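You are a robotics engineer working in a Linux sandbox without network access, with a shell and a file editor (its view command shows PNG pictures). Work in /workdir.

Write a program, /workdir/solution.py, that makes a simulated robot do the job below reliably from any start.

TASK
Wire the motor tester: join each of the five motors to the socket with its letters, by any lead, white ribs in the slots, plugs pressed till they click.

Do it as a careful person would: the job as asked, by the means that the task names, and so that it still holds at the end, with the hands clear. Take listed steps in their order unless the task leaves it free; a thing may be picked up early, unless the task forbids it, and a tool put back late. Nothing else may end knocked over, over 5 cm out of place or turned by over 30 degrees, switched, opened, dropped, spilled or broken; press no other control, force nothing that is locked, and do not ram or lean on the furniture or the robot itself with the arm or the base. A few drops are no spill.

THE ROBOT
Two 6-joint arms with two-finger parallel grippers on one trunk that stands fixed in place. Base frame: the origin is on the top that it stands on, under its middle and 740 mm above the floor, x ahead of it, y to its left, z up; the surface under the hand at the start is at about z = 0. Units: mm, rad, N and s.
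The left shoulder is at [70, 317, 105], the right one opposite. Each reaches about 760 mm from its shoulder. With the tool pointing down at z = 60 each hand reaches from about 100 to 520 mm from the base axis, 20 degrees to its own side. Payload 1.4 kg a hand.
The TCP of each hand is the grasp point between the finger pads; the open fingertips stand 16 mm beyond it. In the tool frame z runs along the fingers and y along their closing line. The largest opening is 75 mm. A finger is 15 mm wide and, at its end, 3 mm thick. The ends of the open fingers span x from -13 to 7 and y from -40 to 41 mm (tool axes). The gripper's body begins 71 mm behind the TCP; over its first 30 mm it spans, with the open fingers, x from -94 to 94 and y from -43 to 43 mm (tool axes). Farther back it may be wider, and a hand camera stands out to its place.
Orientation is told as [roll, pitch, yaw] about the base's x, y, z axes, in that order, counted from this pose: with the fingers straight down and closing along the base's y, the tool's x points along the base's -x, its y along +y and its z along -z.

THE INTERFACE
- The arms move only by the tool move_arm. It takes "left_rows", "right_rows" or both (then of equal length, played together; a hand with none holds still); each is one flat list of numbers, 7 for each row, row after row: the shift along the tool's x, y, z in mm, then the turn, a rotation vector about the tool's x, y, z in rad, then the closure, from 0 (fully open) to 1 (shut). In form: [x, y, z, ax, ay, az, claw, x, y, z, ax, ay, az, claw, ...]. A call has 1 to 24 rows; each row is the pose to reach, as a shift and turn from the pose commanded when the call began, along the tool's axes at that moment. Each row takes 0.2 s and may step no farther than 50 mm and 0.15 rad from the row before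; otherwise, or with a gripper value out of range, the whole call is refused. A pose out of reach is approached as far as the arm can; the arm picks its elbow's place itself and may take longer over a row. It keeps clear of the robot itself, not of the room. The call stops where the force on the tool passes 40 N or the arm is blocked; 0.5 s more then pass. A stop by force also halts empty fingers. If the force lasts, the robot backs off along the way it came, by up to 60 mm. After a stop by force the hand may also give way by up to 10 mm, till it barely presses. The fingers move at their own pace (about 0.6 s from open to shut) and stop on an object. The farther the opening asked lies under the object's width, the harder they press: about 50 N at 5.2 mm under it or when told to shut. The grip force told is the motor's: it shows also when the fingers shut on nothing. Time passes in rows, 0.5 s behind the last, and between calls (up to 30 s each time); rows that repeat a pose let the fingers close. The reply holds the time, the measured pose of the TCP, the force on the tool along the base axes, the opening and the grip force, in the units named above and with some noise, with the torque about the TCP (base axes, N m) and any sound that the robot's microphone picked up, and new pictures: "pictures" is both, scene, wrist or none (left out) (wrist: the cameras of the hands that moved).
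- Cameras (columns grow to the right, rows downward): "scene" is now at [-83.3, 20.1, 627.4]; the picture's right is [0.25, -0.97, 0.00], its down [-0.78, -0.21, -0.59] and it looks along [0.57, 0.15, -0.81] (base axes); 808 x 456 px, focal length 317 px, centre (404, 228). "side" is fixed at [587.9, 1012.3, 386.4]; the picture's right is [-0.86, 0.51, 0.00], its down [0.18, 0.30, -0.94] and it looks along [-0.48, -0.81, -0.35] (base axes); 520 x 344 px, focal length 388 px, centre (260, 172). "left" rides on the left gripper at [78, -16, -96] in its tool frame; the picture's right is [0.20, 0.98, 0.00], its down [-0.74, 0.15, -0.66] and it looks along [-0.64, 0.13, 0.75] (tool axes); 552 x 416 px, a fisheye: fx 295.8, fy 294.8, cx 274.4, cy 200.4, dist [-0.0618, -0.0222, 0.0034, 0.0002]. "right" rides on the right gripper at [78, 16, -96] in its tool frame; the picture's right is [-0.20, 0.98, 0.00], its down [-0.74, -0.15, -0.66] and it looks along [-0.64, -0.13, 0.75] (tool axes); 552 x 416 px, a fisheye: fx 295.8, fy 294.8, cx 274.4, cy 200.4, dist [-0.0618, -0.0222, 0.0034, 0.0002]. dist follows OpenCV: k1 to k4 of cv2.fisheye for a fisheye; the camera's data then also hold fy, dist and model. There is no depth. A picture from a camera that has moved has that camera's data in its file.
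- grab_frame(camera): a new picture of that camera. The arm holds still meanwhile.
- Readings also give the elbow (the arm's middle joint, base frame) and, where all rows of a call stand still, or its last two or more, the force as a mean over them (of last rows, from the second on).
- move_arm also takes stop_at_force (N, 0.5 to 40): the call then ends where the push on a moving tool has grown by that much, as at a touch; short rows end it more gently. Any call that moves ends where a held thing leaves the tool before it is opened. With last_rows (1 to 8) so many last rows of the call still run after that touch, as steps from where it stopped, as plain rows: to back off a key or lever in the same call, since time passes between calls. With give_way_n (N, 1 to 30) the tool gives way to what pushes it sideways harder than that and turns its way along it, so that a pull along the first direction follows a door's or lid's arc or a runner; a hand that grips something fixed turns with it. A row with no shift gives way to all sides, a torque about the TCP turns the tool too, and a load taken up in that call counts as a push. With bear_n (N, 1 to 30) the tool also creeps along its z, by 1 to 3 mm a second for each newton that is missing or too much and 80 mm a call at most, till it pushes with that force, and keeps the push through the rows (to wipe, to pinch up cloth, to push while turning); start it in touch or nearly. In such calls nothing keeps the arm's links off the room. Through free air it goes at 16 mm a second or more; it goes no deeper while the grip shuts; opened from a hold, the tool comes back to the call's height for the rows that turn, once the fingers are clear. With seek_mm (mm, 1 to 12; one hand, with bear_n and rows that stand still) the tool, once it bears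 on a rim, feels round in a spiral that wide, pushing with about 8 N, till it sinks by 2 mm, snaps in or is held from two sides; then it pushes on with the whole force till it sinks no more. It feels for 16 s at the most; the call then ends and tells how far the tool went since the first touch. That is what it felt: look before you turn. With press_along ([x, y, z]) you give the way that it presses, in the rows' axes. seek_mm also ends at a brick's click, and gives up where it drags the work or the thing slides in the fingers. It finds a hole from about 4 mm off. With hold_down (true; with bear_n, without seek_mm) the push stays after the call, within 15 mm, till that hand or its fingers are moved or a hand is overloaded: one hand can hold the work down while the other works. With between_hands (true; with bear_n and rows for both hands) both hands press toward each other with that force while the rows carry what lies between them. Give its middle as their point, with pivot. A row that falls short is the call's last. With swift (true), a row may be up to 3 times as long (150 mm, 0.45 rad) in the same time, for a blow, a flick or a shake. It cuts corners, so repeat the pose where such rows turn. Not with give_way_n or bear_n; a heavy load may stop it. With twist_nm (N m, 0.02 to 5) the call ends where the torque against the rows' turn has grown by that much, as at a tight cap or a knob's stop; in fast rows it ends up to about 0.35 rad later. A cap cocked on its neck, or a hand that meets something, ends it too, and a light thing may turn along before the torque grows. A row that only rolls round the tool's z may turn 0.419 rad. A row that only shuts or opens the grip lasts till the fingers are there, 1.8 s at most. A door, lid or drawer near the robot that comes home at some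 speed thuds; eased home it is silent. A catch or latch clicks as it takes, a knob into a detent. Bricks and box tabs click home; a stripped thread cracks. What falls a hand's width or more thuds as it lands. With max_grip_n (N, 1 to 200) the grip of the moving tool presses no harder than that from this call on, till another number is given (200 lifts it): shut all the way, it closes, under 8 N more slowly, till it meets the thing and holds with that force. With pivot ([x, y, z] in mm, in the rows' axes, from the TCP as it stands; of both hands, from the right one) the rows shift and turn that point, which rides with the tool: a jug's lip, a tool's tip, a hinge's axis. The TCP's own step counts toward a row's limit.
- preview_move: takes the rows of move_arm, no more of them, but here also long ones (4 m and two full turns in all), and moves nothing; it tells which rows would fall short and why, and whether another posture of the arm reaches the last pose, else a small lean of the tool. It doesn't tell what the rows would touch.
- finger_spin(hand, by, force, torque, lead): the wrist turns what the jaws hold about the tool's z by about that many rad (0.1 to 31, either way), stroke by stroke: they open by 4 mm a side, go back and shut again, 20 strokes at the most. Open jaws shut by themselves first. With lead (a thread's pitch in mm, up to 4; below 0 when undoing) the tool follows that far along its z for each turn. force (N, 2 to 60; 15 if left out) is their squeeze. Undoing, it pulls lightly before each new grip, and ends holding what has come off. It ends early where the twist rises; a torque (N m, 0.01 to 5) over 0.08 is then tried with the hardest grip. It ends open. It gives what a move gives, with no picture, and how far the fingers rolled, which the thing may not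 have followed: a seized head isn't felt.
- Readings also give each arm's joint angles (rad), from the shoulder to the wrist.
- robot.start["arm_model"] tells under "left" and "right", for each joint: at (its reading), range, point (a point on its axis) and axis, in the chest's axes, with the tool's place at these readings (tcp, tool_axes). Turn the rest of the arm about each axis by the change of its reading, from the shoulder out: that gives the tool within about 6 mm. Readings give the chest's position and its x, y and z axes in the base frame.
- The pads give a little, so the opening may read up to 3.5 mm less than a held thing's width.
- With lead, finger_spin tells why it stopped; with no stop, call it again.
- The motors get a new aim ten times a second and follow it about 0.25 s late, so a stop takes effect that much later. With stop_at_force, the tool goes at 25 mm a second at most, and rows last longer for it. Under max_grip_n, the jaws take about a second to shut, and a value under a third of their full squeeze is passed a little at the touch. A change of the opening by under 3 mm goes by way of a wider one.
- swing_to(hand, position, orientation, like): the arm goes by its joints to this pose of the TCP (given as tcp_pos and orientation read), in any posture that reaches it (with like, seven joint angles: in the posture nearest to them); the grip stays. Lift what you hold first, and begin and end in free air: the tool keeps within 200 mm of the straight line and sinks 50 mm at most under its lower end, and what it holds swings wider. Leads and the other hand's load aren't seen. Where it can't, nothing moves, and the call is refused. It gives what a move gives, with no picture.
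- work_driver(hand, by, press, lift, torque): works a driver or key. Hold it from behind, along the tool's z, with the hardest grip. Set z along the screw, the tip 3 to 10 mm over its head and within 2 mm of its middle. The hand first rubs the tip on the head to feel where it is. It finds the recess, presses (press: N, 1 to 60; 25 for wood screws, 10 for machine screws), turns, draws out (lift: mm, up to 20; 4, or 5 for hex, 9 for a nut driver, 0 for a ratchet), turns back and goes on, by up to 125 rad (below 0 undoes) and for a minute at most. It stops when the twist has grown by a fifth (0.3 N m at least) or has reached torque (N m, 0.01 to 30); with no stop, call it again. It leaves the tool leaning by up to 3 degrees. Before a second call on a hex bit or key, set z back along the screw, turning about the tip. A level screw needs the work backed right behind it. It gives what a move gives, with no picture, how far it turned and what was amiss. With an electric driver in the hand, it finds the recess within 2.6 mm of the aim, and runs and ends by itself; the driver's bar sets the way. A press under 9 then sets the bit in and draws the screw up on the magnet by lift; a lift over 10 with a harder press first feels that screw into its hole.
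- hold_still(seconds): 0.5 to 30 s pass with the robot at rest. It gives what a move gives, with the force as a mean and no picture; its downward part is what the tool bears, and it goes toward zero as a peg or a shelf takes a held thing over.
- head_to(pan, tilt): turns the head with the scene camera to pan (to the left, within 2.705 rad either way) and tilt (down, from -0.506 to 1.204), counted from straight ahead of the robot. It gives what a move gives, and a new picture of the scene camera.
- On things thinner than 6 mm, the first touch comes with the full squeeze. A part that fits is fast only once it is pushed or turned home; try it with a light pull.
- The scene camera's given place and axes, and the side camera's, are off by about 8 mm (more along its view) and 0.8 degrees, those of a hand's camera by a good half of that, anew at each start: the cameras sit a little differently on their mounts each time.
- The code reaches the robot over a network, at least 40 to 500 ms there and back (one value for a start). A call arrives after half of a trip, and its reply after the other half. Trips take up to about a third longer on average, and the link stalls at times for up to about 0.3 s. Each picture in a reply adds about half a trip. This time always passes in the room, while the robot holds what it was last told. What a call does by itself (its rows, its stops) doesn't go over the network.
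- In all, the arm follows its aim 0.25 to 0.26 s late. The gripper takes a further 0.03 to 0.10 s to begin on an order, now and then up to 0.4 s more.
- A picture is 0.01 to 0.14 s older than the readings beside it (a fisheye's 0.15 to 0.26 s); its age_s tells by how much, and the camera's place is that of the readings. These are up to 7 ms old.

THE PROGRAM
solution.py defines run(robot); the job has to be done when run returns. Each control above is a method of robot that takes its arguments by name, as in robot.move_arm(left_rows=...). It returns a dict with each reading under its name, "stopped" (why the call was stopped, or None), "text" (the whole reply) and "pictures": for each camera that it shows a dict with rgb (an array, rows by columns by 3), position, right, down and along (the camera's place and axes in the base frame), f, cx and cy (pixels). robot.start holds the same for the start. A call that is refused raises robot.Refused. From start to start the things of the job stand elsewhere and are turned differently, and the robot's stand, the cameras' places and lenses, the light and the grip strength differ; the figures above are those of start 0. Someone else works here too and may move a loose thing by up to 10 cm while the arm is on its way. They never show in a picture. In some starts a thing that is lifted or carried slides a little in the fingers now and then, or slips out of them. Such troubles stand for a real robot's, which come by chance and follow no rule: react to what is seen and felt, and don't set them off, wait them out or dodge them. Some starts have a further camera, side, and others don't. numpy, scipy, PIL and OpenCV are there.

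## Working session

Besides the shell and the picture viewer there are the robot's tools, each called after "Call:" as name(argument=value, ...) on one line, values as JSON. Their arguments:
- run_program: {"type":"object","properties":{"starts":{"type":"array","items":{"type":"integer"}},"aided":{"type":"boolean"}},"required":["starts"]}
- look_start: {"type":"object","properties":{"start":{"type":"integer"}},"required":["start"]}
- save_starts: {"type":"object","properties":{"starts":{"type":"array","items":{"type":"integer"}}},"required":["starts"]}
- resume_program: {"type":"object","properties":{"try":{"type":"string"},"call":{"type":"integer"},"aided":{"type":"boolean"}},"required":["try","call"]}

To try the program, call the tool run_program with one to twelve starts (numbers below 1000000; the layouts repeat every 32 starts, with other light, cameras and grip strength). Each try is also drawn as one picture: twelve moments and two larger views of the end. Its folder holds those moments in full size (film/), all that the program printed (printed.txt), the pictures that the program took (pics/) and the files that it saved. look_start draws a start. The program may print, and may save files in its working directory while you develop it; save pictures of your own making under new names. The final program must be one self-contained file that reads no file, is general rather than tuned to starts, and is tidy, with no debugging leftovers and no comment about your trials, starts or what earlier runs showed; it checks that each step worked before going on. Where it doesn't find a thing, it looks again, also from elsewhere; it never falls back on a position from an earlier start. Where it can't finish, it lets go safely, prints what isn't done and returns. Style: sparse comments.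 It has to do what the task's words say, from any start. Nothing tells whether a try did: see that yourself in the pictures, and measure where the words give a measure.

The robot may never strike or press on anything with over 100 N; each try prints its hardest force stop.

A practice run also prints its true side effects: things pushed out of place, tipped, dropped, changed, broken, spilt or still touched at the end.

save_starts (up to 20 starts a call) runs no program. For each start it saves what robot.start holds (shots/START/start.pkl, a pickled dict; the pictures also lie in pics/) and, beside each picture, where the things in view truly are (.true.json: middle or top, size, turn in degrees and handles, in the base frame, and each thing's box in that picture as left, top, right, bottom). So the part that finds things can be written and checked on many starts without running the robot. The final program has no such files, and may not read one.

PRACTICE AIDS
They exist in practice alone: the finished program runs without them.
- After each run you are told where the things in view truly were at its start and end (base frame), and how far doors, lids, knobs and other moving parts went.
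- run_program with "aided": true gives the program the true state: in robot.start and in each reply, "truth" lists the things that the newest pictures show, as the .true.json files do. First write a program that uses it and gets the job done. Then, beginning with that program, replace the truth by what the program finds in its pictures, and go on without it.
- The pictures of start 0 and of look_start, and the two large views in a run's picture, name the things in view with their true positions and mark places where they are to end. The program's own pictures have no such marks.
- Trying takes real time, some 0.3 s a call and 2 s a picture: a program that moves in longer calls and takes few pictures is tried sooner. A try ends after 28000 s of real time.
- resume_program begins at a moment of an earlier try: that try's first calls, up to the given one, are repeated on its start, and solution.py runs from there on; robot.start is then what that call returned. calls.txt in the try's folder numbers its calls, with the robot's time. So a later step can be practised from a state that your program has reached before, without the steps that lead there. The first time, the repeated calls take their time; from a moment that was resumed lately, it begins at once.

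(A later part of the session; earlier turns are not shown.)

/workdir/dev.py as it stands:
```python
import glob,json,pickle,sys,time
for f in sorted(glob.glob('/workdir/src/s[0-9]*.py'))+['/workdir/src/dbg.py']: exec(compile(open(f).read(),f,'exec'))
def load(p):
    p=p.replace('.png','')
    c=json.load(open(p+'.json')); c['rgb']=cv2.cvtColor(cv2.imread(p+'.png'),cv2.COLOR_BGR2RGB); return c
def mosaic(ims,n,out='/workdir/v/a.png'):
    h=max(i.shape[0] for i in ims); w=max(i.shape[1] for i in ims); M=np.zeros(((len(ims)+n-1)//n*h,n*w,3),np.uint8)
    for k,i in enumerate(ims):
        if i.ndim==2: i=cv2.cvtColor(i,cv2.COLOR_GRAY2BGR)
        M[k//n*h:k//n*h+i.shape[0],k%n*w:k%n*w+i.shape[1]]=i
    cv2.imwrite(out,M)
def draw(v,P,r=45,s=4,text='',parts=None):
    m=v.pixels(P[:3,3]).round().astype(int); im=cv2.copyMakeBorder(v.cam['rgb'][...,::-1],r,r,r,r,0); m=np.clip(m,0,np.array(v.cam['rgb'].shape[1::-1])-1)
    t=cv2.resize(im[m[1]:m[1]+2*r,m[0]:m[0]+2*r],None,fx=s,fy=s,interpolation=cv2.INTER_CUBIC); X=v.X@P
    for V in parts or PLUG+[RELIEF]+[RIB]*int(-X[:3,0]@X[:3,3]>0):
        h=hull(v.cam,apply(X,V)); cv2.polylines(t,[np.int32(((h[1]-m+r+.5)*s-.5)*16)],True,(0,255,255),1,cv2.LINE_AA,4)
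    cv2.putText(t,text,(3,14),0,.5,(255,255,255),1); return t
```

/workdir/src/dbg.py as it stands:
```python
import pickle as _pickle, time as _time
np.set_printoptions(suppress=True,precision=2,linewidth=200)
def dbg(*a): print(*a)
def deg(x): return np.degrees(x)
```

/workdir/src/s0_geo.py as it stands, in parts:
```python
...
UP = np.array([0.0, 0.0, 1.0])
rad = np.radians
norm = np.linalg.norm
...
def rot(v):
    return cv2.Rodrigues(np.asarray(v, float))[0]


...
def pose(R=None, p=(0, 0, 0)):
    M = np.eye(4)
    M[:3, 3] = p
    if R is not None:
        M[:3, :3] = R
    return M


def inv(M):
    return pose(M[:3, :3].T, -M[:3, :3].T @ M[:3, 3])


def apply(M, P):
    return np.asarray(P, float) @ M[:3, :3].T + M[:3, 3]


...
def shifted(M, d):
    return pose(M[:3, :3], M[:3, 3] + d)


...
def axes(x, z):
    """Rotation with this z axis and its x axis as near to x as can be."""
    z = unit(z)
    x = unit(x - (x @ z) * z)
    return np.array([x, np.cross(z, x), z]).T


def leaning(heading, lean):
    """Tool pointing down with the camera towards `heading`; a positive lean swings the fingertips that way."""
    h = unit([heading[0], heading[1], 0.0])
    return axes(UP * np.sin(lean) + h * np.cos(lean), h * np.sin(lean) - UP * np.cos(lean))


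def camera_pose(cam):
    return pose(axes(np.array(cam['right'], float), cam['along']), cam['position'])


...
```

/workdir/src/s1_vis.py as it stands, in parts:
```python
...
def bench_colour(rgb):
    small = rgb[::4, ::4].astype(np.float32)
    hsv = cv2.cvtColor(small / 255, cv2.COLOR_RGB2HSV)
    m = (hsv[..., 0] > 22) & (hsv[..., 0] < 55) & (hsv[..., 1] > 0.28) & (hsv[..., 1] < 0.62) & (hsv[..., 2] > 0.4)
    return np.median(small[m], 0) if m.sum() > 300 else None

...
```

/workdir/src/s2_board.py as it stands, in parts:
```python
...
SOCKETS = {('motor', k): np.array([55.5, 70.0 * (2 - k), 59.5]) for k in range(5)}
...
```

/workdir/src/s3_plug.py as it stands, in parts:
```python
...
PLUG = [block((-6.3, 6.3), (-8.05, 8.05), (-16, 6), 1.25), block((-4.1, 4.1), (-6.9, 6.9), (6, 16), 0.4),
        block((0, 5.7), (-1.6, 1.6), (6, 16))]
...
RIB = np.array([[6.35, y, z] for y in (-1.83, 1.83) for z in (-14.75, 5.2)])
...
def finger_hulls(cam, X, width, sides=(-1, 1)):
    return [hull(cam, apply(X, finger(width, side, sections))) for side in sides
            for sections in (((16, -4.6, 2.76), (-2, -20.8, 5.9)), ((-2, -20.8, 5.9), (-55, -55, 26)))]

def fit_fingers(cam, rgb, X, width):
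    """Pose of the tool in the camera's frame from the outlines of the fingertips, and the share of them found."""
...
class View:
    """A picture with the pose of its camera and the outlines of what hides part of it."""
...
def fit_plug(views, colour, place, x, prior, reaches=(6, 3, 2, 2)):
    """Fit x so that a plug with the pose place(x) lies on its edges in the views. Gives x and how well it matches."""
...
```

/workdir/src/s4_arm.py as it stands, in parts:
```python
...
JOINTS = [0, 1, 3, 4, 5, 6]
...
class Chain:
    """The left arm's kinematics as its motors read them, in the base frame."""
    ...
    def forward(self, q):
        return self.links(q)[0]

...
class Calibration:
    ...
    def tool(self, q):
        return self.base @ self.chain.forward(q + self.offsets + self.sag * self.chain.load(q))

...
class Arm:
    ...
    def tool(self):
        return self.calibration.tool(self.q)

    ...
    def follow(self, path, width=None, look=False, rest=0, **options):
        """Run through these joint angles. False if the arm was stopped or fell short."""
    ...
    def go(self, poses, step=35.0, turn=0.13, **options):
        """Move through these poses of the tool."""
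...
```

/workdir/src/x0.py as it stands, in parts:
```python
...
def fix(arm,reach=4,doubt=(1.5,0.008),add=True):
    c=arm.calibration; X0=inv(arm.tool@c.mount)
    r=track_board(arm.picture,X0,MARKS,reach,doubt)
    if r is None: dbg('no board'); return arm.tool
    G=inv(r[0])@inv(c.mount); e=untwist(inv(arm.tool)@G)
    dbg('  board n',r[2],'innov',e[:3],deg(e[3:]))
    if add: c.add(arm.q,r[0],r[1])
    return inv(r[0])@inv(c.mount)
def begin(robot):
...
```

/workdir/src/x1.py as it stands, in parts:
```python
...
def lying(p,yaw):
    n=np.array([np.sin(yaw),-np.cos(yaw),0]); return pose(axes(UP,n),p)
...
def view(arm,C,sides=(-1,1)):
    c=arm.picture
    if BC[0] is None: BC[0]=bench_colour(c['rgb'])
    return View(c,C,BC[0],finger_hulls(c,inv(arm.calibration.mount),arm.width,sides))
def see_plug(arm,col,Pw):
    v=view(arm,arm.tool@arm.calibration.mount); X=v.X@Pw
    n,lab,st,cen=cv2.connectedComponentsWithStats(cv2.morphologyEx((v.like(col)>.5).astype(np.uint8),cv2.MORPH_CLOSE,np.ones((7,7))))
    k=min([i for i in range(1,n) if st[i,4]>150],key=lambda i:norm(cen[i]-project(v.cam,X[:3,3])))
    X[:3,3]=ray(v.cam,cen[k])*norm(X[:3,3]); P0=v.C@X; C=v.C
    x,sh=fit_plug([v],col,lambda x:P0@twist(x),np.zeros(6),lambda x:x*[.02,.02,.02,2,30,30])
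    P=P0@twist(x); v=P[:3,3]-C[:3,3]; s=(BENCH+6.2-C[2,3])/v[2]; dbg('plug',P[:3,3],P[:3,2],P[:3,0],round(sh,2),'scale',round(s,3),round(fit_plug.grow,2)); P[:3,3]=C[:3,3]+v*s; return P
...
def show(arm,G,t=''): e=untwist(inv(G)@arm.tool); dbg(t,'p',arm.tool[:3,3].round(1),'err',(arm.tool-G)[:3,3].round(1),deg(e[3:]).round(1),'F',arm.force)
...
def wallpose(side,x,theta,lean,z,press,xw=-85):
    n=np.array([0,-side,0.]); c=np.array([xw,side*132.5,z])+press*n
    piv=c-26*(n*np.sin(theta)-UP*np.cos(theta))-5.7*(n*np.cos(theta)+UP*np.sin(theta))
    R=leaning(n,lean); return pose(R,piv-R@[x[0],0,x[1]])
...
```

View /workdir/v/a.png

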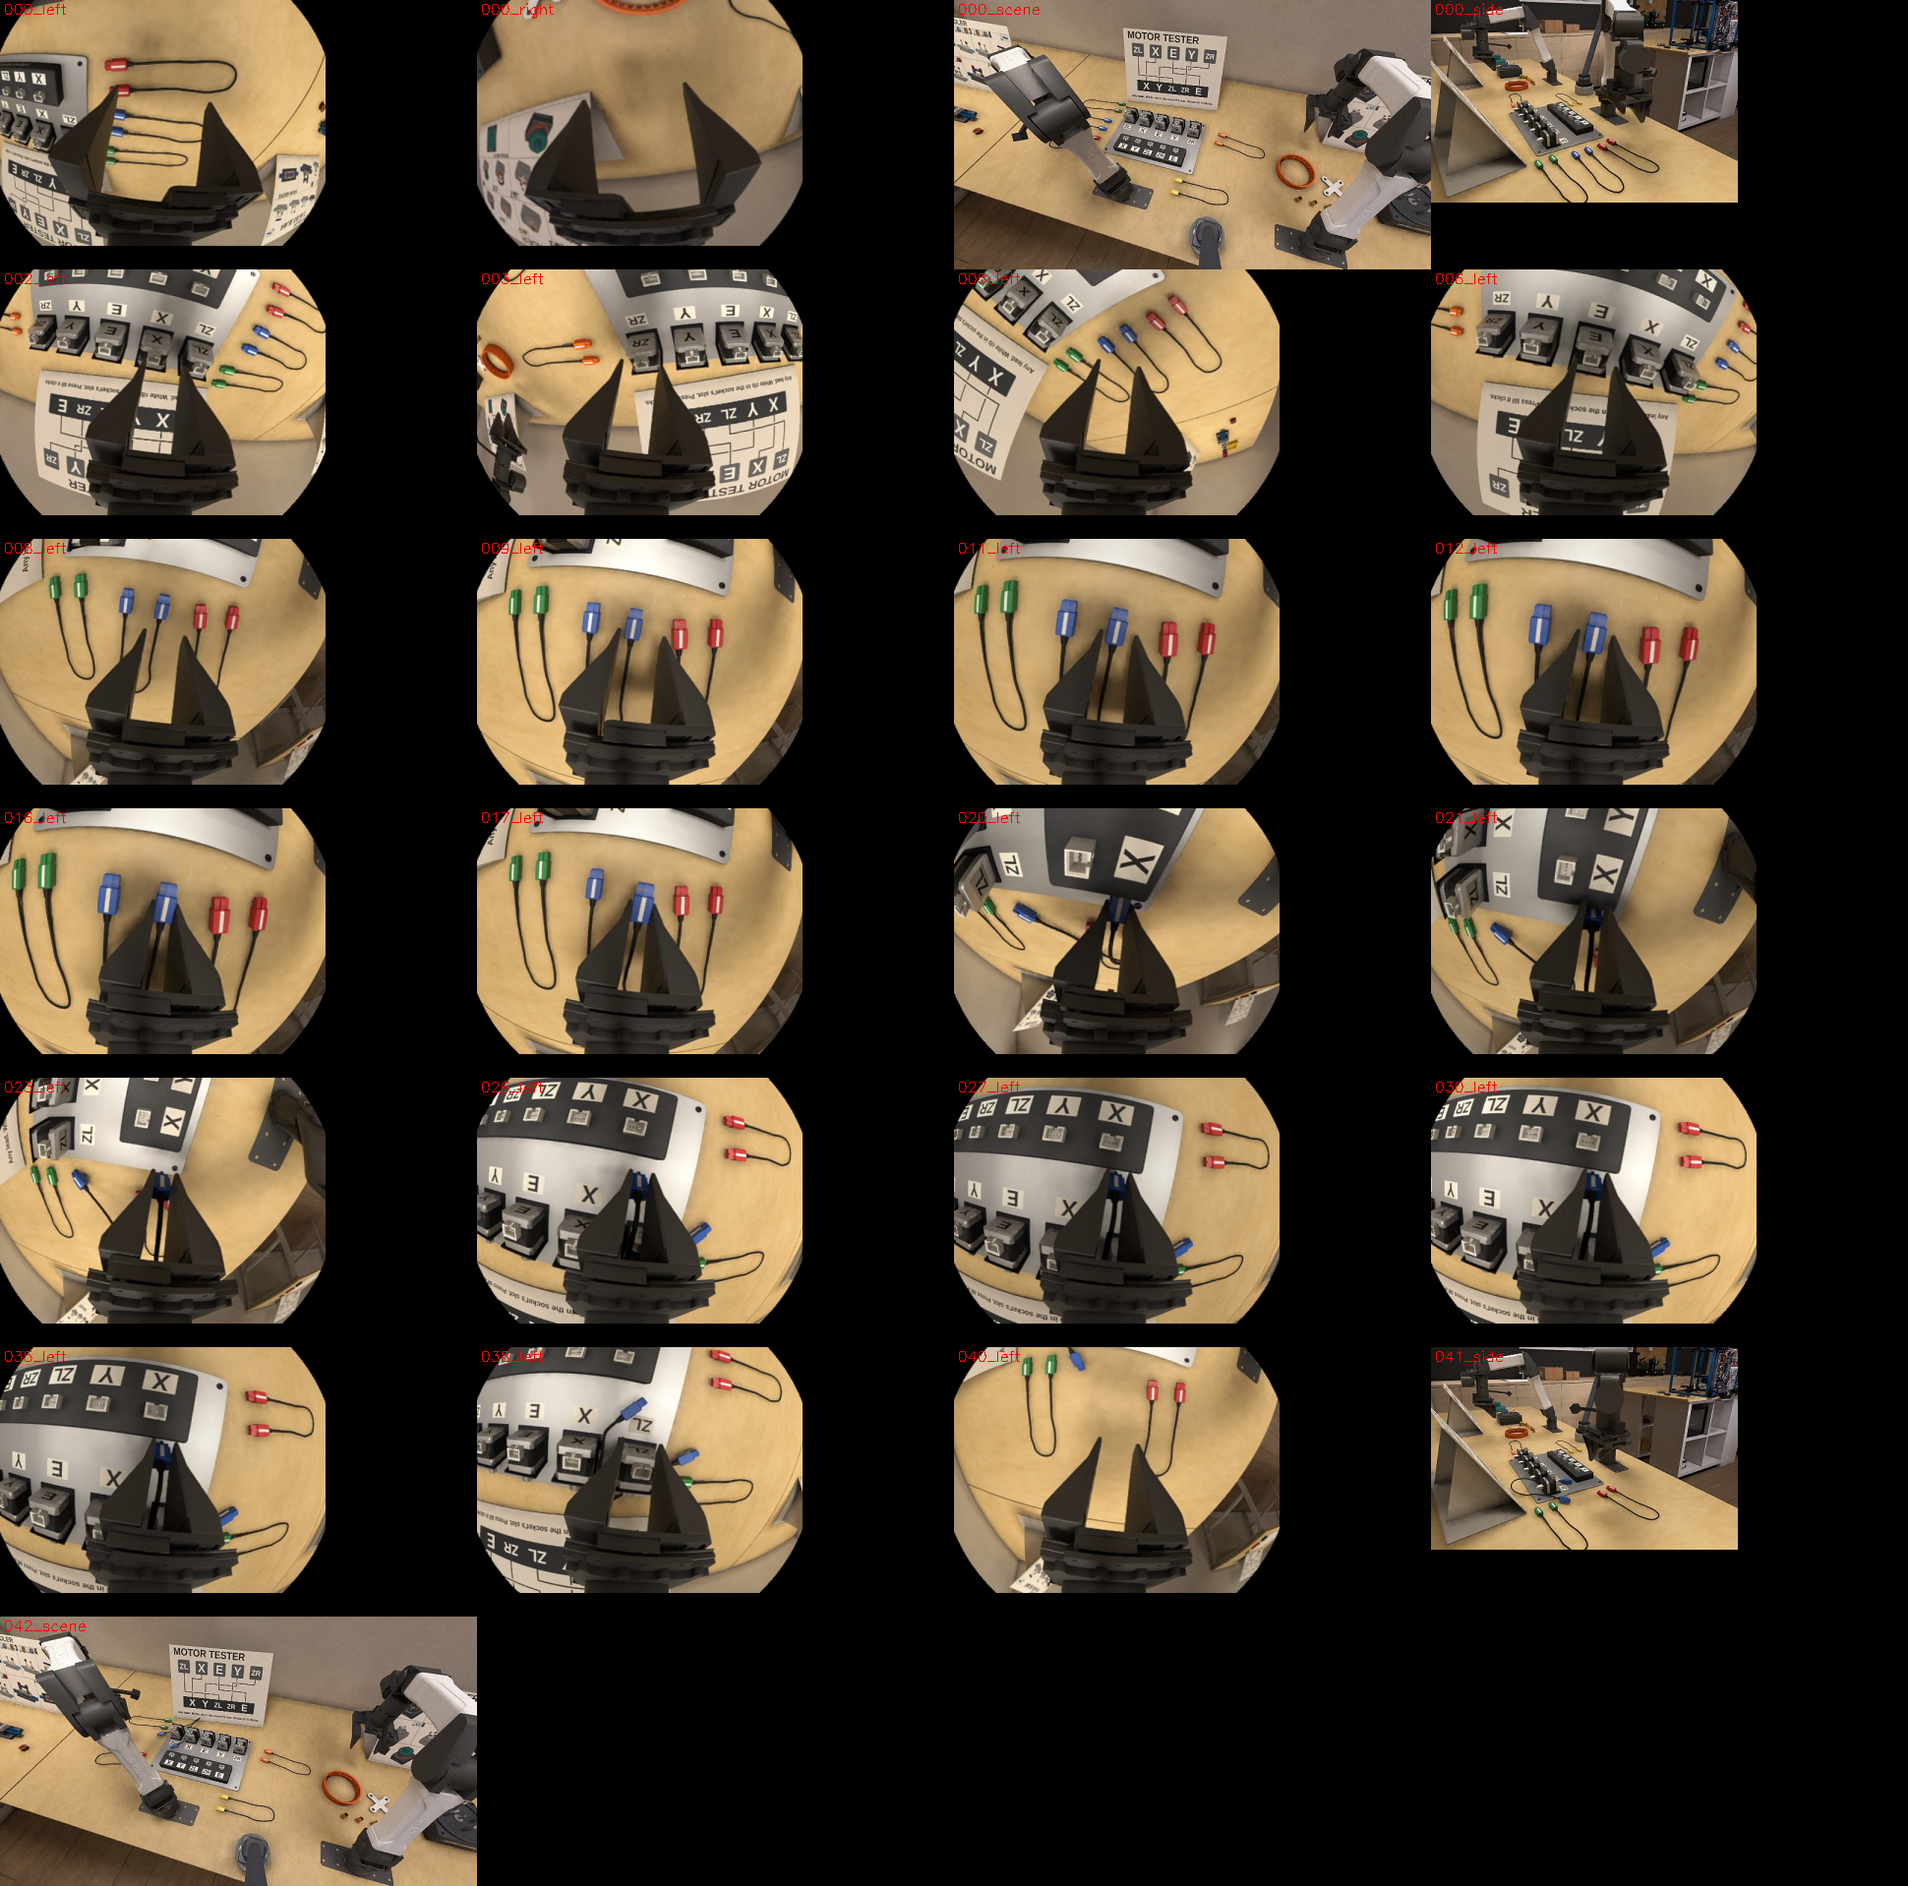

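```bash
cd /workdir
cat > t6.py <<'EOF'
from dev import *
def inhand(x,k=0):
    R=rot([0,x[2],0])@rot([x[4],0,0])@rot([0,0,k*np.pi/2+x[5]])
    return pose(R,np.array([x[0],x[3],x[1]])+10*R[:,2])
run='runs/017_start0/pics/'
ps=[load(run+n+'_left') for n in ('002','003','005','006')]
st=pickle.load(open('shots/0/start.pkl','rb')); ch=Chain(st); q=np.array(st['left_joint angles'])[JOINTS]
mount=inv(ch.forward(q))@camera_pose(st['pictures']['left'])
X,sh=fit_fingers(ps[-1],np.max([p['rgb'] for p in ps],0),inv(mount),30); mount=inv(X); print(mount[:3,3],sh)
bench=bench_colour(ps[0]['rgb']); ims=[]
for n,w in (('017',15.8),('023',15.8),('026',15.0),('027',15.0),('030',15)):
    c=load(run+n+'_left'); v=View(c,mount,bench,finger_hulls(c,X,w,(-1,))); res=[]; t=time.time()
    for px in (-12,-7,-2,3):
      for ph in rad([-15,5,25,45,70]):
        m=np.array([px,14,ph,0,0,0])
        res.append(fit_plug([v],'blue',inhand,m,lambda x:(x-m)*[.05,.15,.5,1.5,10,10]))
    res.sort(key=lambda r:-r[1]); x,sc=res[0]
    print(n,x[[0,1,3]],deg(x[[2,4,5]]),round(sc,2),[(round(r[0][0]),round(deg(r[0][2])),round(float(r[1]),2)) for r in res[:7]],round(time.time()-t,1))
    v.cam=dict(c,rgb=(255*(c['rgb']/255.)**.6).astype(np.uint8)); ims+=[draw(v,inhand(x)),draw(v,inhand(x),parts=[RIB*.01])]
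mosaic(ims,4)
EOF
python t6.py
```

```text
[  79.96  -17.47 -102.67] 1.0
017 [-4.05 13.33  0.5 ] [69.5  -0.27 -1.26] 0.89 [(-4, 70, 0.89), (-4, 69, 0.89), (-4, 69, 0.89), (-6, 52, 0.88), (-6, 50, 0.86), (-2, 51, 0.86), (-2, 48, 0.85)] 0.4
023 [-12.04  13.45  -0.07] [-7.93 -0.08  1.77] 0.7 [(-12, -8, 0.7), (-12, -8, 0.7), (-12, -8, 0.7), (-13, -5, 0.69), (-13, -4, 0.68), (-13, -3, 0.67), (-14, -4, 0.63)] 0.3
026 [-12.64  14.5    0.16] [-8.33 -0.81  0.3 ] 0.85 [(-13, -8, 0.85), (-13, -8, 0.85), (-12, -8, 0.85), (-13, -8, 0.85), (-13, -8, 0.85), (-12, -8, 0.85), (-13, -8, 0.85)] 0.3
027 [-12.5   14.36   0.04] [-8.38 -1.06  1.02] 0.84 [(-13, -8, 0.84), (-12, -8, 0.84), (-13, -8, 0.84), (-13, -8, 0.84), (-12, -8, 0.84), (-12, -8, 0.84), (-13, -6, 0.82)] 0.3
030 [-12.28  14.25  -0.07] [-7.61 -0.58  1.89] 0.84 [(-12, -8, 0.84), (-13, -8, 0.84), (-13, -8, 0.84), (-12, -8, 0.84), (-12, -8, 0.84), (-12, -9, 0.84), (-12, -6, 0.83)] 0.3
```

View /workdir/v/a.png

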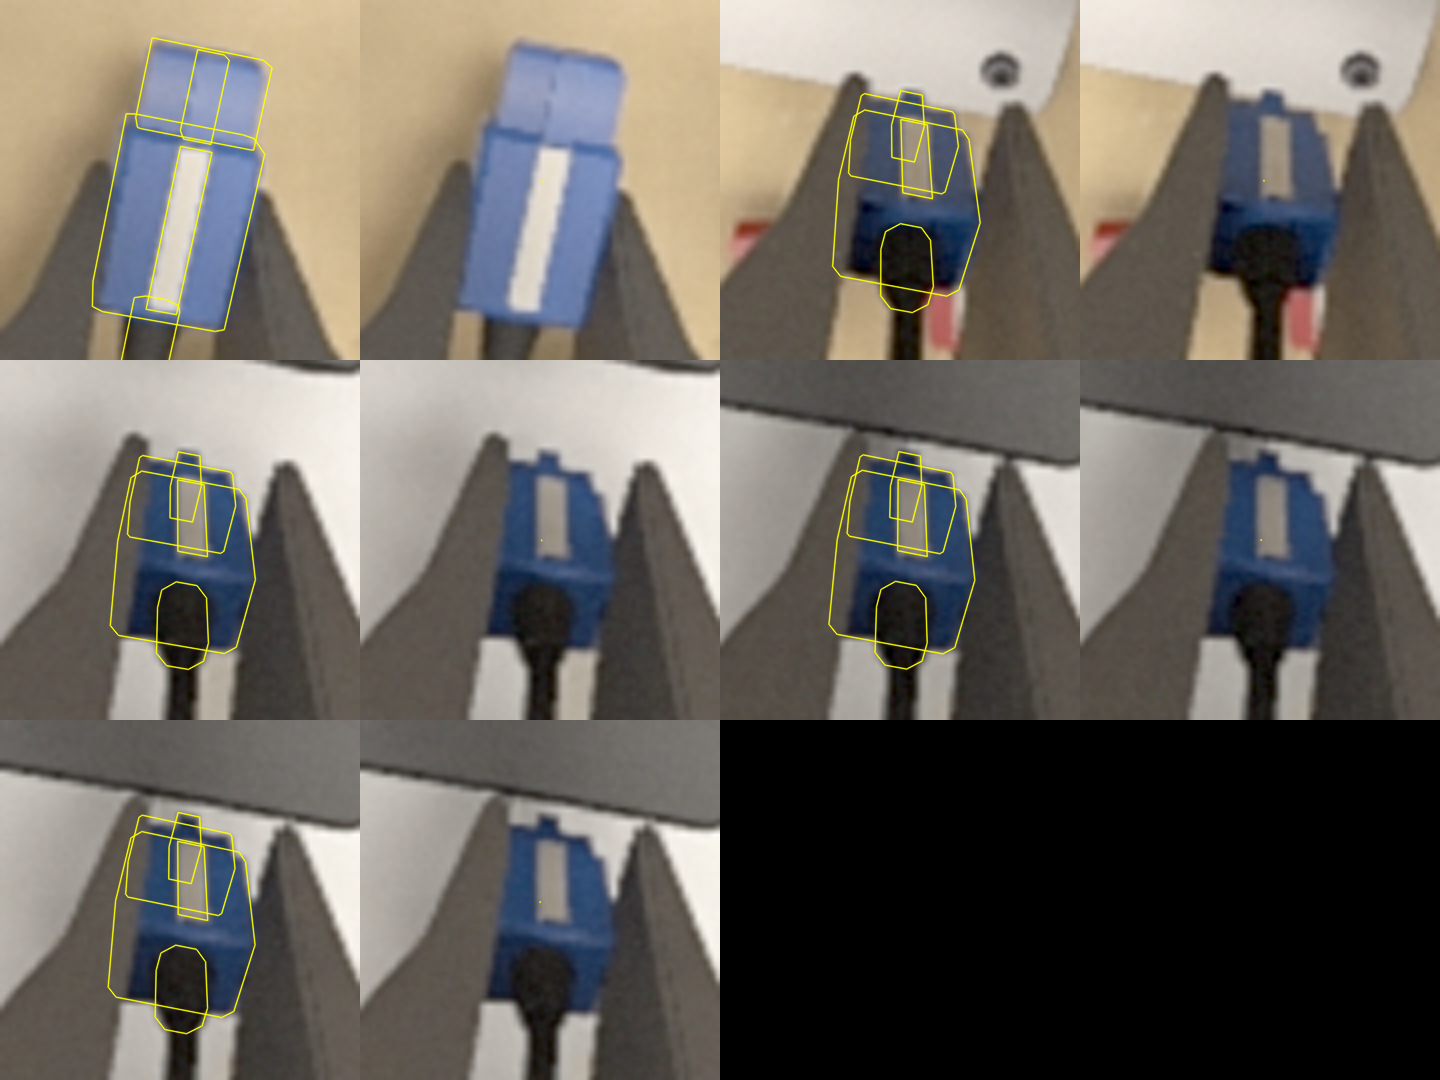

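```bash
cd /workdir; cat > src/x4.py <<'EOF'
def see_held(arm,col,x0,phis,k=0,pxs=(0,)):
    v=view(arm,arm.calibration.mount,(-1,)); res=[]
    for d in pxs:
      for ph in phis:
        m=np.array([x0[0]+d,x0[1],ph,0,0,0])
        res.append(fit_plug([v],col,lambda x:inhand(x,k),m,lambda x:(x-m)*[.05,.15,.5,1.5,10,10])+(fit_plug.grow,))
    x,sc,g=max(res,key=lambda r:r[1]); dbg('held',x[[0,1,3]],deg(x[[2,4,5]]),round(sc,2),round(g,2),'w',arm.width,arm.reply['left_finger_force']); return x
def truth(arm,col):
    return [(np.array(t['centre'])-[297.7,269.6,1.5],t['yaw'],t['tilt']) for t in arm.reply.get('truth',[]) if t['name']==col+' lead plug']
def tr(arm,col):
    G=arm.tool
    for p,yaw,tilt in truth(arm,col):
        if norm(p-G[:3,3])<40: dbg('  true centre in tool',apply(inv(G),p),'tilt',tilt,'yaw',yaw,p)
        else: dbg('  other',p,yaw,tilt)
def grasp(arm,col,Pw,al,force,px=4):
    x=np.array([px,15,np.pi/2-al,0,0,0]); H=inhand(x)
    arm.go([shifted(Pw@inv(H),40*UP)],width=34,look=True,rest=1); Pw=see_plug(arm,col,Pw)
    arm.go([shifted(Pw@inv(H),14*UP)],width=26,step=15,look=True,rest=1); Pw=see_plug(arm,col,Pw)
    G=shifted(Pw@inv(H),[0,2,0]); arm.go([G],step=6,rest=1,look=True); show(arm,G); see_held(arm,col,x,[x[2]],pxs=(-3,0,3))
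    arm.follow([arm.command],width=0,rest=1,max_grip_n=force)
    arm.go([shifted(G,45*UP)],step=20,look=True,rest=1); return see_held(arm,col,x,[x[2]],pxs=(-3,0,3))
def pivot(arm,col,side,x,end=0.0,push=20):
    a=rad(-20); th=x[2]+a
    arm.go([wallpose(side,x,th,a,55,-8)]); G=wallpose(side,x,th,a,15,-6)
    arm.go([G],step=15,look=True,rest=1); fix(arm)
    n=int(th/rad(8))+1; P=[wallpose(side,x,th*(1-k/n),a,15,push) for k in range(n+1)]
    P+=[wallpose(side,x,0,end+rad(4),15,push)]
    arm.go(P,step=6,turn=0.08,rest=1,look=True); show(arm,P[-1],'wall'); G=fix(arm,add=False); dbg(truth(arm,col))
    dbg('lean',deg(np.arcsin(G[:3,2]@[0,-side,0])),arm.reply['left_finger_force'])
    G=shifted(arm.tool,[0,side*5,0]); arm.go([G,shifted(G,50*UP)],step=20,look=True,rest=1,max_grip_n=50)
    y=see_held(arm,col,[-3,14],rad([-15,5,25,45]),pxs=(-9,-4,0,4)); tr(arm,col); return y
def insert(arm,col,key,x):
    S=pose(axes(np.array([-1.,0,0]),-UP),SOCKETS[key])
    at=lambda h,x: shifted(S,(16+h)*UP)@inv(inhand(x))
    arm.go([at(40,x)]); arm.go([at(5,x)],step=15,look=True,rest=1); fix(arm); x=see_held(arm,col,x,[x[2]]); tr(arm,col)
    arm.go([at(3,x)],step=4,look=True,rest=1); G=fix(arm); dbg('nose',apply(G@inhand(x),[0,0,16])-S[:3,3])
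    for h in (-3,-10,-16,-22,-28,-34,-40,-46,-52):
        arm.go([at(h,x)],step=3,rest=2,look=h in(-10,)); dbg(h,'nose',apply(arm.tool@inhand(x),[0,0,16])-S[:3,3],'F',arm.force,[l for l in arm.reply['text'].split('\n') if 'sound' in l or 'click' in l])
        if 'click' in arm.reply['text']: dbg({k:v for k,v in arm.reply.items() if 'click' in str(v) and k!='text'}); break
    arm.go([at(-10,x)],rest=1,look=True); see_held(arm,col,x,[x[2]]); tr(arm,col); arm.follow([arm.command],width=28,rest=1); G=arm.tool
    arm.go([shifted(G,70*UP)],step=20,look=True); tr(arm,col)
EOF
cat src/x0.py src/x1.py src/x4.py - <<'EOF' | ./b.sh
def run(robot):
    arm=begin(robot); c=arm.calibration
    arm.go([pose(leaning([0,-1],0),[-20,230,100])],look=True); T=truth(arm,'blue')
    p,yaw,_=min(T,key=lambda t:t[0][0])
    x=grasp(arm,'blue',lying(p,rad(yaw)),rad(20),3); tr(arm,'blue')
    x=pivot(arm,'blue',1,x,push=18)
    insert(arm,'blue',('box',0),x)
    arm.go([pose(leaning([0,-1],0),[-20,260,160])],look=True); robot.grab_frame(camera='side'); robot.grab_frame(camera='scene')
EOF
```

```text
(no output)
```

Call:
run_program(starts=[0], aided=true)

```text
start 0: the program ran to its end; ended at 69 s after 33 calls; force stops 1, the hardest at 40 N; side effects: none; picture: runs/018_start0/film.png
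truly, at the start (base frame, mm): red-plugged lead middle [182.0, 601.0, 3.0]; red lead plug middle [186.0, 494.0, 6.0], turned 14.0 degrees; red lead plug middle [229.0, 504.0, 6.0], turned 14.0 degrees; blue-plugged lead middle [299.0, 609.0, 3.0]; blue lead plug middle [278.0, 503.0, 6.0], turned 0.0 degrees; blue lead plug middle [322.0, 503.0, 6.0], turned 0.0 degrees; green-plugged lead middle [399.0, 597.0, 3.0]; green lead plug middle [386.0, 489.0, 6.0], turned 5.0 degrees; green lead plug middle [430.0, 493.0, 6.0], turned 5.0 degrees; yellow-plugged lead middle [126.0, 26.0, 3.0]; yellow lead plug middle [103.0, 132.0, 6.0], turned -179.0 degrees; yellow lead plug middle [147.0, 132.0, 6.0], turned -179.0 degrees; orange-plugged lead middle [343.0, -84.0, 3.0]; orange lead plug middle [336.0, 24.0, 6.0], turned 172.0 degrees; orange lead plug middle [380.0, 18.0, 6.0], turned 172.0 degrees; ring gear middle [290.0, -265.0, 14.0], turned -90.0 degrees
truly, at the end (base frame, mm): red-plugged lead middle [182.0, 601.0, 3.0]; red lead plug middle [186.0, 494.0, 6.0], turned 14.0 degrees; red lead plug middle [229.0, 504.0, 6.0], turned 14.0 degrees; blue-plugged lead middle [324.0, 384.0, 107.0]; blue lead plug middle [242.0, 370.0, 48.0], turned -89.0 degrees; blue lead plug middle [354.0, 463.0, 16.0], turned -97.0 degrees; green-plugged lead middle [399.0, 597.0, 3.0]; green lead plug middle [386.0, 489.0, 6.0], turned 5.0 degrees; green lead plug middle [430.0, 493.0, 6.0], turned 5.0 degrees; yellow-plugged lead middle [126.0, 26.0, 3.0]; yellow lead plug middle [103.0, 132.0, 6.0], turned -179.0 degrees; yellow lead plug middle [147.0, 132.0, 6.0], turned -179.0 degrees; orange-plugged lead middle [343.0, -84.0, 3.0]; orange lead plug middle [336.0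, 24.0, 6.0], turned 172.0 degrees; orange lead plug middle [380.0, 18.0, 6.0], turned 172.0 degrees; ring gear middle [290.0, -265.0, 14.0], turned -90.0 degrees
1.0 [  79.33  -17.2  -101.47]
  board n 18 innov [-9.74  4.96 -0.14] [ 0.08 -1.07 -2.48]
  board n 18 innov [ 0.99 -4.35 -0.3 ] [ 0.11 -0.27 -0.2 ]
no board
  board n 18 innov [ 0.5 -0.6 -0.2] [0.07 0.02 0.01]
[-1.45  3.8   4.91] [-0.03  0.68  0.26] [ -0.17   6.06 -21.12 -33.33  -5.34  38.45]
plug [-22.45 234.6    2.81] [ 0.01 -1.   -0.01] [ 0.02 -0.    1.  ] 0.86 scale 0.989 -0.01
plug [-22.27 234.89   2.6 ] [ 0.01 -1.   -0.01] [ 0.04 -0.01  1.  ] 0.89 scale 0.986 0.05
 p [-22.5 254.6  18.1] err [-0.8 -0.7  0.5] [-0.2  0.2 -0.1] F [-2.3  0.3  2.8]
held [ 4.16 18.5  -1.38] [69.65 -0.35 -0.88] 0.92 0.24 w 25.6 0.1
held [ 5.04 16.8   0.86] [69.81 -0.12 -1.48] 0.89 -0.25 w 15.6 5.7
  true centre in tool [15.88 -0.55 19.94] tilt 90 yaw 0.0 [-22.7 233.4  46.5]
  other [ 24.3 233.4   4.5] 0.0 90
  board n 4 innov [ 1.59 -0.22 -0.22] [0.03 0.28 0.03]
wall p [-82.9 137.8  55.4] err [ 2.1 11.4 -2. ] [ 0.4 -2.9 -0.1] F [-1.2 -0.7 -1.1]
  board n 6 innov [-1.38  0.06  0.85] [-0.16 -0.34  0.03]
[(array([-84.7, 141.4,  22.5]), 0.0, 1), (array([ 25.3, 215.4,   5.5]), 66.0, 86)]
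lean 0.7422053214779561 3.7
held [-2.06 18.56  0.32] [-2.72 -3.41  3.21] 0.75 -0.36 w 14.8 49.8
  true centre in tool [-3.7   2.66 32.18] tilt 1 yaw 0.0 [-85.7 146.4  72.5]
  other [ 29.3 214.4   7.5] 65.0 68
  board n 17 innov [-0.06 -0.19 -0.11] [0.02 0.21 0.03]
held [-0.87 17.91  0.3 ] [-3.26 -2.71  0.73] 0.74 -0.14 w 14.8 50.1
  true centre in tool [-1.26  2.02 30.82] tilt 2 yaw -87.0 [-56.7 101.4  59.5]
  other [ 57.3 192.4  14.5] -81.0 39
  board n 16 innov [ 0.19 -0.16  0.31] [ 0.06  0.04 -0.1 ]
nose [-0.34 -0.61  1.7 ]
-3 nose [-0.22  0.62 -0.4 ] F [2.7 0.1 3.5] []
-10 nose [ 0.08  0.49 -3.24] F [0.8 0.7 9.8] []
-16 nose [-0.18  1.08 -6.39] F [ 1.6 -0.5 10.6] []
-22 nose [ 0.07  0.13 -8.1 ] F [ 1.   1.4 14.6] []
-28 nose [-0.16  0.98 -8.48] F [ 3.1 -0.4 21.5] []
-34 nose [-1.28 -0.27 -9.78] F [ 1.9  0.2 25.7] []
-40 nose [ -2.42   0.52 -11.83] F [ 3.2 -0.9 29.9] []
-46 nose [ -2.31  -0.01 -11.83] F [ 2.9  0.7 32.8] []
STOP stopped in row 5 (left hand): the force on the tool passed its limit at 40 N (the readings are from after the stop); the commanded pose is now the measured one []
-52 nose [-1.35  0.58 -7.79] F [-1.4 -0.7  4.4] []
held [-0.26 18.1   0.02] [-10.05  -3.81   2.62] 0.72 0.05 w 14.8 50.0
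  true centre in tool [-1.29  0.62 31.27] tilt 2 yaw -89.0 [-55.7 100.4  46.5]
  other [ 57.3 193.4  14.5] -102.0 39
  other [-55.7 100.4  46.5] -89.0 1
  other [ 56.3 193.4  14.5] -97.0 40
```

```bash
cd /workdir; head -24 runs/018*/printed.txt | tail -18
```

```text
plug [-22.45 234.6    2.81] [ 0.01 -1.   -0.01] [ 0.02 -0.    1.  ] 0.86 scale 0.989 -0.01
plug [-22.27 234.89   2.6 ] [ 0.01 -1.   -0.01] [ 0.04 -0.01  1.  ] 0.89 scale 0.986 0.05
 p [-22.5 254.6  18.1] err [-0.8 -0.7  0.5] [-0.2  0.2 -0.1] F [-2.3  0.3  2.8]
held [ 4.16 18.5  -1.38] [69.65 -0.35 -0.88] 0.92 0.24 w 25.6 0.1
held [ 5.04 16.8   0.86] [69.81 -0.12 -1.48] 0.89 -0.25 w 15.6 5.7
  true centre in tool [15.88 -0.55 19.94] tilt 90 yaw 0.0 [-22.7 233.4  46.5]
  other [ 24.3 233.4   4.5] 0.0 90
  board n 4 innov [ 1.59 -0.22 -0.22] [0.03 0.28 0.03]
wall p [-82.9 137.8  55.4] err [ 2.1 11.4 -2. ] [ 0.4 -2.9 -0.1] F [-1.2 -0.7 -1.1]
  board n 6 innov [-1.38  0.06  0.85] [-0.16 -0.34  0.03]
[(array([-84.7, 141.4,  22.5]), 0.0, 1), (array([ 25.3, 215.4,   5.5]), 66.0, 86)]
lean 0.7422053214779561 3.7
held [-2.06 18.56  0.32] [-2.72 -3.41  3.21] 0.75 -0.36 w 14.8 49.8
  true centre in tool [-3.7   2.66 32.18] tilt 1 yaw 0.0 [-85.7 146.4  72.5]
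  other [ 29.3 214.4   7.5] 65.0 68
  board n 17 innov [-0.06 -0.19 -0.11] [0.02 0.21 0.03]
held [-0.87 17.91  0.3 ] [-3.26 -2.71  0.73] 0.74 -0.14 w 14.8 50.1
  true centre in tool [-1.26  2.02 30.82] tilt 2 yaw -87.0 [-56.7 101.4  59.5]
```

```bash
cd /workdir; cat runs/018*/calls.txt | sed -n 15,33p | tr '\n' ';'; cat > solution.py <<'EOF'
import numpy as np
def run(robot):
    print(list(robot.start.keys()))
    def tr(r): return [(t['centre'],t['tilt']) for t in r.get('truth',[]) if t['name']=='blue lead plug']
    for k in range(9):
        r=robot.move_arm(left_rows=[0,0,2,0,0,0,1,0,0,4,0,0,0,1,0,0,4,0,0,0,1,0,0,4,0,0,0,1],pictures='wrist')
        print(r['left_tcp_pos'],r['left_contact_force'],tr(r),{a:b for a,b in r.items() if a not in robot.start},[l for l in r['text'].split('\n') if not l.startswith(('left','right','chest','clock','head'))])
    print(r['text'])
EOF
```

```text
15 36.9 s move_arm;16 40.4 s move_arm;17 42.1 s move_arm;18 43.9 s move_arm;19 45.6 s move_arm;20 47.7 s move_arm;21 49.5 s move_arm;22 51.2 s move_arm;23 52.9 s move_arm;24 54.6 s move_arm;25 56.3 s move_arm;26 58.0 s move_arm;27 59.6 s move_arm;28 60.9 s move_arm;29 62.5 s move_arm;30 64.2 s move_arm;31 67.8 s move_arm;32 68.1 s grab_frame;33 68.4 s grab_frame;
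```

Call:
resume_program(try="018_start0", call=18, aided=true)

```text
start 0: the program ran to its end; ended at 58 s after 9 calls; force stops 0; side effects: rig blue lead a is still touched; rig blue lead is still touched; picture: runs/019_start0/film.png
truly, at the start (base frame, mm): red-plugged lead middle [182.0, 601.0, 3.0]; red lead plug middle [186.0, 494.0, 6.0], turned 14.0 degrees; red lead plug middle [229.0, 504.0, 6.0], turned 14.0 degrees; blue-plugged lead middle [299.0, 609.0, 3.0]; blue lead plug middle [278.0, 503.0, 6.0], turned 0.0 degrees; blue lead plug middle [322.0, 503.0, 6.0], turned 0.0 degrees; green-plugged lead middle [399.0, 597.0, 3.0]; green lead plug middle [386.0, 489.0, 6.0], turned 5.0 degrees; green lead plug middle [430.0, 493.0, 6.0], turned 5.0 degrees; yellow-plugged lead middle [126.0, 26.0, 3.0]; yellow lead plug middle [103.0, 132.0, 6.0], turned -179.0 degrees; yellow lead plug middle [147.0, 132.0, 6.0], turned -179.0 degrees; orange-plugged lead middle [343.0, -84.0, 3.0]; orange lead plug middle [336.0, 24.0, 6.0], turned 172.0 degrees; orange lead plug middle [380.0, 18.0, 6.0], turned 172.0 degrees; ring gear middle [290.0, -265.0, 14.0], turned -90.0 degrees
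truly, at the end (base frame, mm): red-plugged lead middle [182.0, 601.0, 3.0]; red lead plug middle [186.0, 494.0, 6.0], turned 14.0 degrees; red lead plug middle [229.0, 504.0, 6.0], turned 14.0 degrees; blue-plugged lead middle [324.0, 381.0, 104.0]; blue lead plug middle [242.0, 370.0, 48.0], turned -89.0 degrees; blue lead plug middle [355.0, 463.0, 16.0], turned -100.0 degrees; green-plugged lead middle [399.0, 597.0, 3.0]; green lead plug middle [386.0, 489.0, 6.0], turned 5.0 degrees; green lead plug middle [430.0, 493.0, 6.0], turned 5.0 degrees; yellow-plugged lead middle [126.0, 26.0, 3.0]; yellow lead plug middle [103.0, 132.0, 6.0], turned -179.0 degrees; yellow lead plug middle [147.0, 132.0, 6.0], turned -179.0 degrees; orange-plugged lead middle [343.0, -84.0, 3.0]; orange lead plug middle [336.0, 24.0, 6.0], turned 172.0 degrees; orange lead plug middle [380.0, 18.0, 6.0], turned 172.0 degrees; ring gear middle [290.0, -265.0, 14.0], turned -90.0 degrees
['stopped', 'text', 'clock', 'left_tcp_pos', 'left_orientation', 'left_contact_force', 'left_mean force', 'left_torque', 'left_grip_width', 'left_finger_force', 'left_joint angles', 'left_elbow', 'right_tcp_pos', 'right_orientation', 'right_contact_force', 'right_mean force', 'right_torque', 'right_grip_width', 'right_finger_force', 'right_joint angles', 'right_elbow', "left joints allow a turn about the tool's z of", 'chest position', 'chest axes', 'head pan, tilt', 'truth', 'pictures', 'arm_model']
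[240.1, 368.0, 87.1] [0.3, 0.5, 2.1] [([243.0, 370.0, 57.0], 2), ([354.0, 462.0, 16.0], 39)] {} []
[240.1, 368.1, 85.1] [-0.5, 0.1, 4.0] [([242.0, 370.0, 55.0], 2), ([354.0, 462.0, 16.0], 39)] {} []
[240.3, 368.2, 83.4] [2.9, 1.7, 7.4] [([242.0, 370.0, 54.0], 2), ([354.0, 462.0, 16.0], 39)] {} []
[240.0, 368.3, 82.2] [2.5, 0.6, 9.2] [([242.0, 370.0, 53.0], 2), ([354.0, 462.0, 16.0], 39)] {} []
[239.8, 368.2, 78.7] [2.0, -0.8, 9.7] [([242.0, 370.0, 49.0], 2), ([355.0, 463.0, 16.0], 39)] {'heard': 'snap'} ['heard: snap']
[239.9, 368.3, 77.9] [2.5, 0.8, 13.0] [([242.0, 370.0, 48.0], 2), ([355.0, 463.0, 16.0], 39)] {} []
[239.6, 368.3, 77.5] [3.6, 1.1, 17.2] [([242.0, 370.0, 48.0], 1), ([355.0, 463.0, 16.0], 39)] {} []
[239.5, 368.3, 77.4] [3.5, 1.5, 19.0] [([242.0, 370.0, 48.0], 1), ([355.0, 463.0, 16.0], 39)] {} []
[238.8, 368.0, 77.0] [1.7, -0.3, 23.2] [([242.0, 370.0, 48.0], 1), ([355.0, 463.0, 16.0], 39)] {} []
clock: 58.3
left_tcp_pos: [238.8, 368.0, 77.0]
left_orientation: [-0.038, 0.061, -0.036]
left_contact_force: [1.7, -0.3, 23.2]
left_mean force: [2.36, 0.63, 23.7]
left_torque: [0.02, -0.18, 0.02]
left_grip_width: 14.8
left_finger_force: 49.9
left_joint angles: [-0.3, -0.065, 0.0, 2.093, 1.183, 1.555, -0.337]
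left_elbow: [62.9, 300.9, 367.9]
right_tcp_pos: [397.0, -295.5, 128.2]
right_orientation: [0.007, 0.019, 0.0]
right_contact_force: [0.0, -0.6, 0.9]
right_mean force: [0.14, 0.29, 0.07]
right_torque: [0.01, -0.01, -0.02]
right_grip_width: 75.0
right_finger_force: 0.0
right_joint angles: [0.009, 0.449, 0.0, 1.264, 1.449, 1.564, 0.009]
right_elbow: [195.0, -299.1, 342.9]
left joints allow a turn about the tool's z of: [1.745, -2.618]
chest position: [-0.0, 0.0, 105.0]
chest axes: [[1.0, 0.0, 0.0002], [0.0, 1.0, 0.0003], [-0.0002, -0.0003, 1.0]]
head pan, tilt: [0.257, 0.942]
```

```bash
cd /workdir
cat > solution.py <<'EOF'
import numpy as np
def run(robot):
    def tr(r): return [(t['centre'],t['tilt']) for t in r.get('truth',[]) if t['name']=='blue lead plug' and t['centre'][2]>30]
    p0,o0=np.array(robot.start['left_tcp_pos']),robot.start['left_orientation']
    for d in [(2,0),(-2,0),(3.5,0),(-3.5,0),(0,2),(0,-2),(0,3.5),(0,-3.5),(2.5,2.5)]:
        robot.swing_to(hand='left',position=list(p0+[3*d[0]/2,3*d[1]/2,10]),orientation=o0)
        r=robot.swing_to(hand='left',position=list(p0+[d[0],d[1],0]),orientation=o0)
        a=robot.move_arm(left_rows=[0,0,1,0,0,0,1]*2,pictures='wrist')
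        r=robot.move_arm(left_rows=[v for z in (3,6,9,12,12) for v in (0,0,z,0,0,0,1)],pictures='wrist')
        print(d,tr(a),'->',tr(r),r['left_contact_force'],r.get('heard'))
        robot.move_arm(left_rows=[v for z in (-12,-24,-30) for v in (0,0,z,0,0,0,1)])
    for d in [(4,0)]:
        r=robot.swing_to(hand='left',position=list(p0+[d[0],d[1],0]),orientation=o0)
        a=robot.move_arm(left_rows=[0,0,5,0,0,0,1]*2,pictures='wrist')
        r=robot.move_arm(left_rows=[0,0,0,0,0,0,1]*3,bear_n=16,seek_mm=5,pictures='wrist')
        print(d,tr(a),'->',tr(r),r['left_contact_force'],r.get('heard'),r['clock']-a['clock'],r['stopped'],[l for l in r['text'].split('\n') if not l.startswith(('left','right','chest','clock','head'))])
    for k in range(8):
        r=robot.move_arm(left_rows=[0,0,-4,0,0,0,1,0,0,-8,0,0,0,1,0,0,-8,0,0,0,1],pictures='wrist'); print(tr(r),r['left_contact_force'],r.get('heard'),r['stopped'])
EOF
```

```text
(no output)
```

Call:
resume_program(try="018_start0", call=18, aided=true)

```text
start 0: the program ran to its end; ended at 130 s after 56 calls; force stops 0; side effects: rig blue lead a is still touched; rig blue lead is still touched; picture: runs/020_start0/film.png
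truly, at the start (base frame, mm): red-plugged lead middle [182.0, 601.0, 3.0]; red lead plug middle [186.0, 494.0, 6.0], turned 14.0 degrees; red lead plug middle [229.0, 504.0, 6.0], turned 14.0 degrees; blue-plugged lead middle [299.0, 609.0, 3.0]; blue lead plug middle [278.0, 503.0, 6.0], turned 0.0 degrees; blue lead plug middle [322.0, 503.0, 6.0], turned 0.0 degrees; green-plugged lead middle [399.0, 597.0, 3.0]; green lead plug middle [386.0, 489.0, 6.0], turned 5.0 degrees; green lead plug middle [430.0, 493.0, 6.0], turned 5.0 degrees; yellow-plugged lead middle [126.0, 26.0, 3.0]; yellow lead plug middle [103.0, 132.0, 6.0], turned -179.0 degrees; yellow lead plug middle [147.0, 132.0, 6.0], turned -179.0 degrees; orange-plugged lead middle [343.0, -84.0, 3.0]; orange lead plug middle [336.0, 24.0, 6.0], turned 172.0 degrees; orange lead plug middle [380.0, 18.0, 6.0], turned 172.0 degrees; ring gear middle [290.0, -265.0, 14.0], turned -90.0 degrees
truly, at the end (base frame, mm): red-plugged lead middle [182.0, 601.0, 3.0]; red lead plug middle [186.0, 494.0, 6.0], turned 14.0 degrees; red lead plug middle [229.0, 504.0, 6.0], turned 14.0 degrees; blue-plugged lead middle [347.0, 385.0, 124.0]; blue lead plug middle [262.0, 367.0, 106.0], turned -89.0 degrees; blue lead plug middle [348.0, 464.0, 16.0], turned -75.0 degrees; green-plugged lead middle [399.0, 597.0, 3.0]; green lead plug middle [386.0, 489.0, 6.0], turned 5.0 degrees; green lead plug middle [430.0, 493.0, 6.0], turned 5.0 degrees; yellow-plugged lead middle [126.0, 26.0, 3.0]; yellow lead plug middle [103.0, 132.0, 6.0], turned -179.0 degrees; yellow lead plug middle [147.0, 132.0, 6.0], turned -179.0 degrees; orange-plugged lead middle [343.0, -84.0, 3.0]; orange lead plug middle [336.0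, 24.0, 6.0], turned 172.0 degrees; orange lead plug middle [380.0, 18.0, 6.0], turned 172.0 degrees; ring gear middle [290.0, -265.0, 14.0], turned -90.0 degrees
(2, 0) [([246.0, 370.0, 60.0], 2)] -> [([245.0, 370.0, 58.0], 1)] [2.1, 1.4, 10.8] None
(-2, 0) [([242.0, 369.0, 59.0], 2)] -> [([242.0, 370.0, 53.0], 1)] [3.2, 0.8, 8.5] None
(3.5, 0) [([247.0, 371.0, 60.0], 2)] -> [([246.0, 371.0, 58.0], 2)] [3.4, 1.6, 11.2] None
(-3.5, 0) [([241.0, 370.0, 59.0], 2)] -> [([242.0, 370.0, 53.0], 1)] [3.2, 0.0, 6.8] None
(0, 2) [([244.0, 372.0, 60.0], 1)] -> [([242.0, 370.0, 53.0], 2)] [2.0, 0.2, 8.8] None
(0, -2) [([244.0, 368.0, 59.0], 2)] -> [([242.0, 370.0, 53.0], 2)] [3.0, 1.3, 8.0] None
(0, 3.5) [([244.0, 375.0, 60.0], 1)] -> [([243.0, 375.0, 57.0], 1)] [2.8, 2.6, 10.5] None
(0, -3.5) [([243.0, 367.0, 58.0], 2)] -> [([242.0, 367.0, 57.0], 1)] [4.2, 1.0, 11.1] None
(2.5, 2.5) [([246.0, 373.0, 59.0], 1)] -> [([247.0, 373.0, 58.0], 1)] [3.2, 0.7, 9.9] None
(4, 0) [([247.0, 372.0, 58.0], 1)] -> [([248.0, 371.0, 58.0], 3)] [2.3, 2.1, 10.7] None 17.400000000000006 None ['the left tool went since the first touch: [1.8, -2.0, 0.0]']
[([248.0, 371.0, 58.0], 3)] [-2.1, 1.4, 4.4] None None
[([254.0, 365.0, 59.0], 2)] [-2.8, -0.3, -1.0] None None
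[([259.0, 366.0, 65.0], 2)] [-2.7, 0.0, -1.6] None None
[([259.0, 366.0, 73.0], 2)] [-2.6, -0.1, -1.6] None None
[([260.0, 366.0, 81.0], 2)] [-2.9, -0.9, -2.6] None None
[([261.0, 367.0, 90.0], 2)] [-3.1, -0.6, -1.5] None None
[([261.0, 367.0, 97.0], 2)] [-2.3, -0.5, -1.6] None None
[([262.0, 367.0, 106.0], 2)] [-3.2, -0.6, -1.7] None None
```

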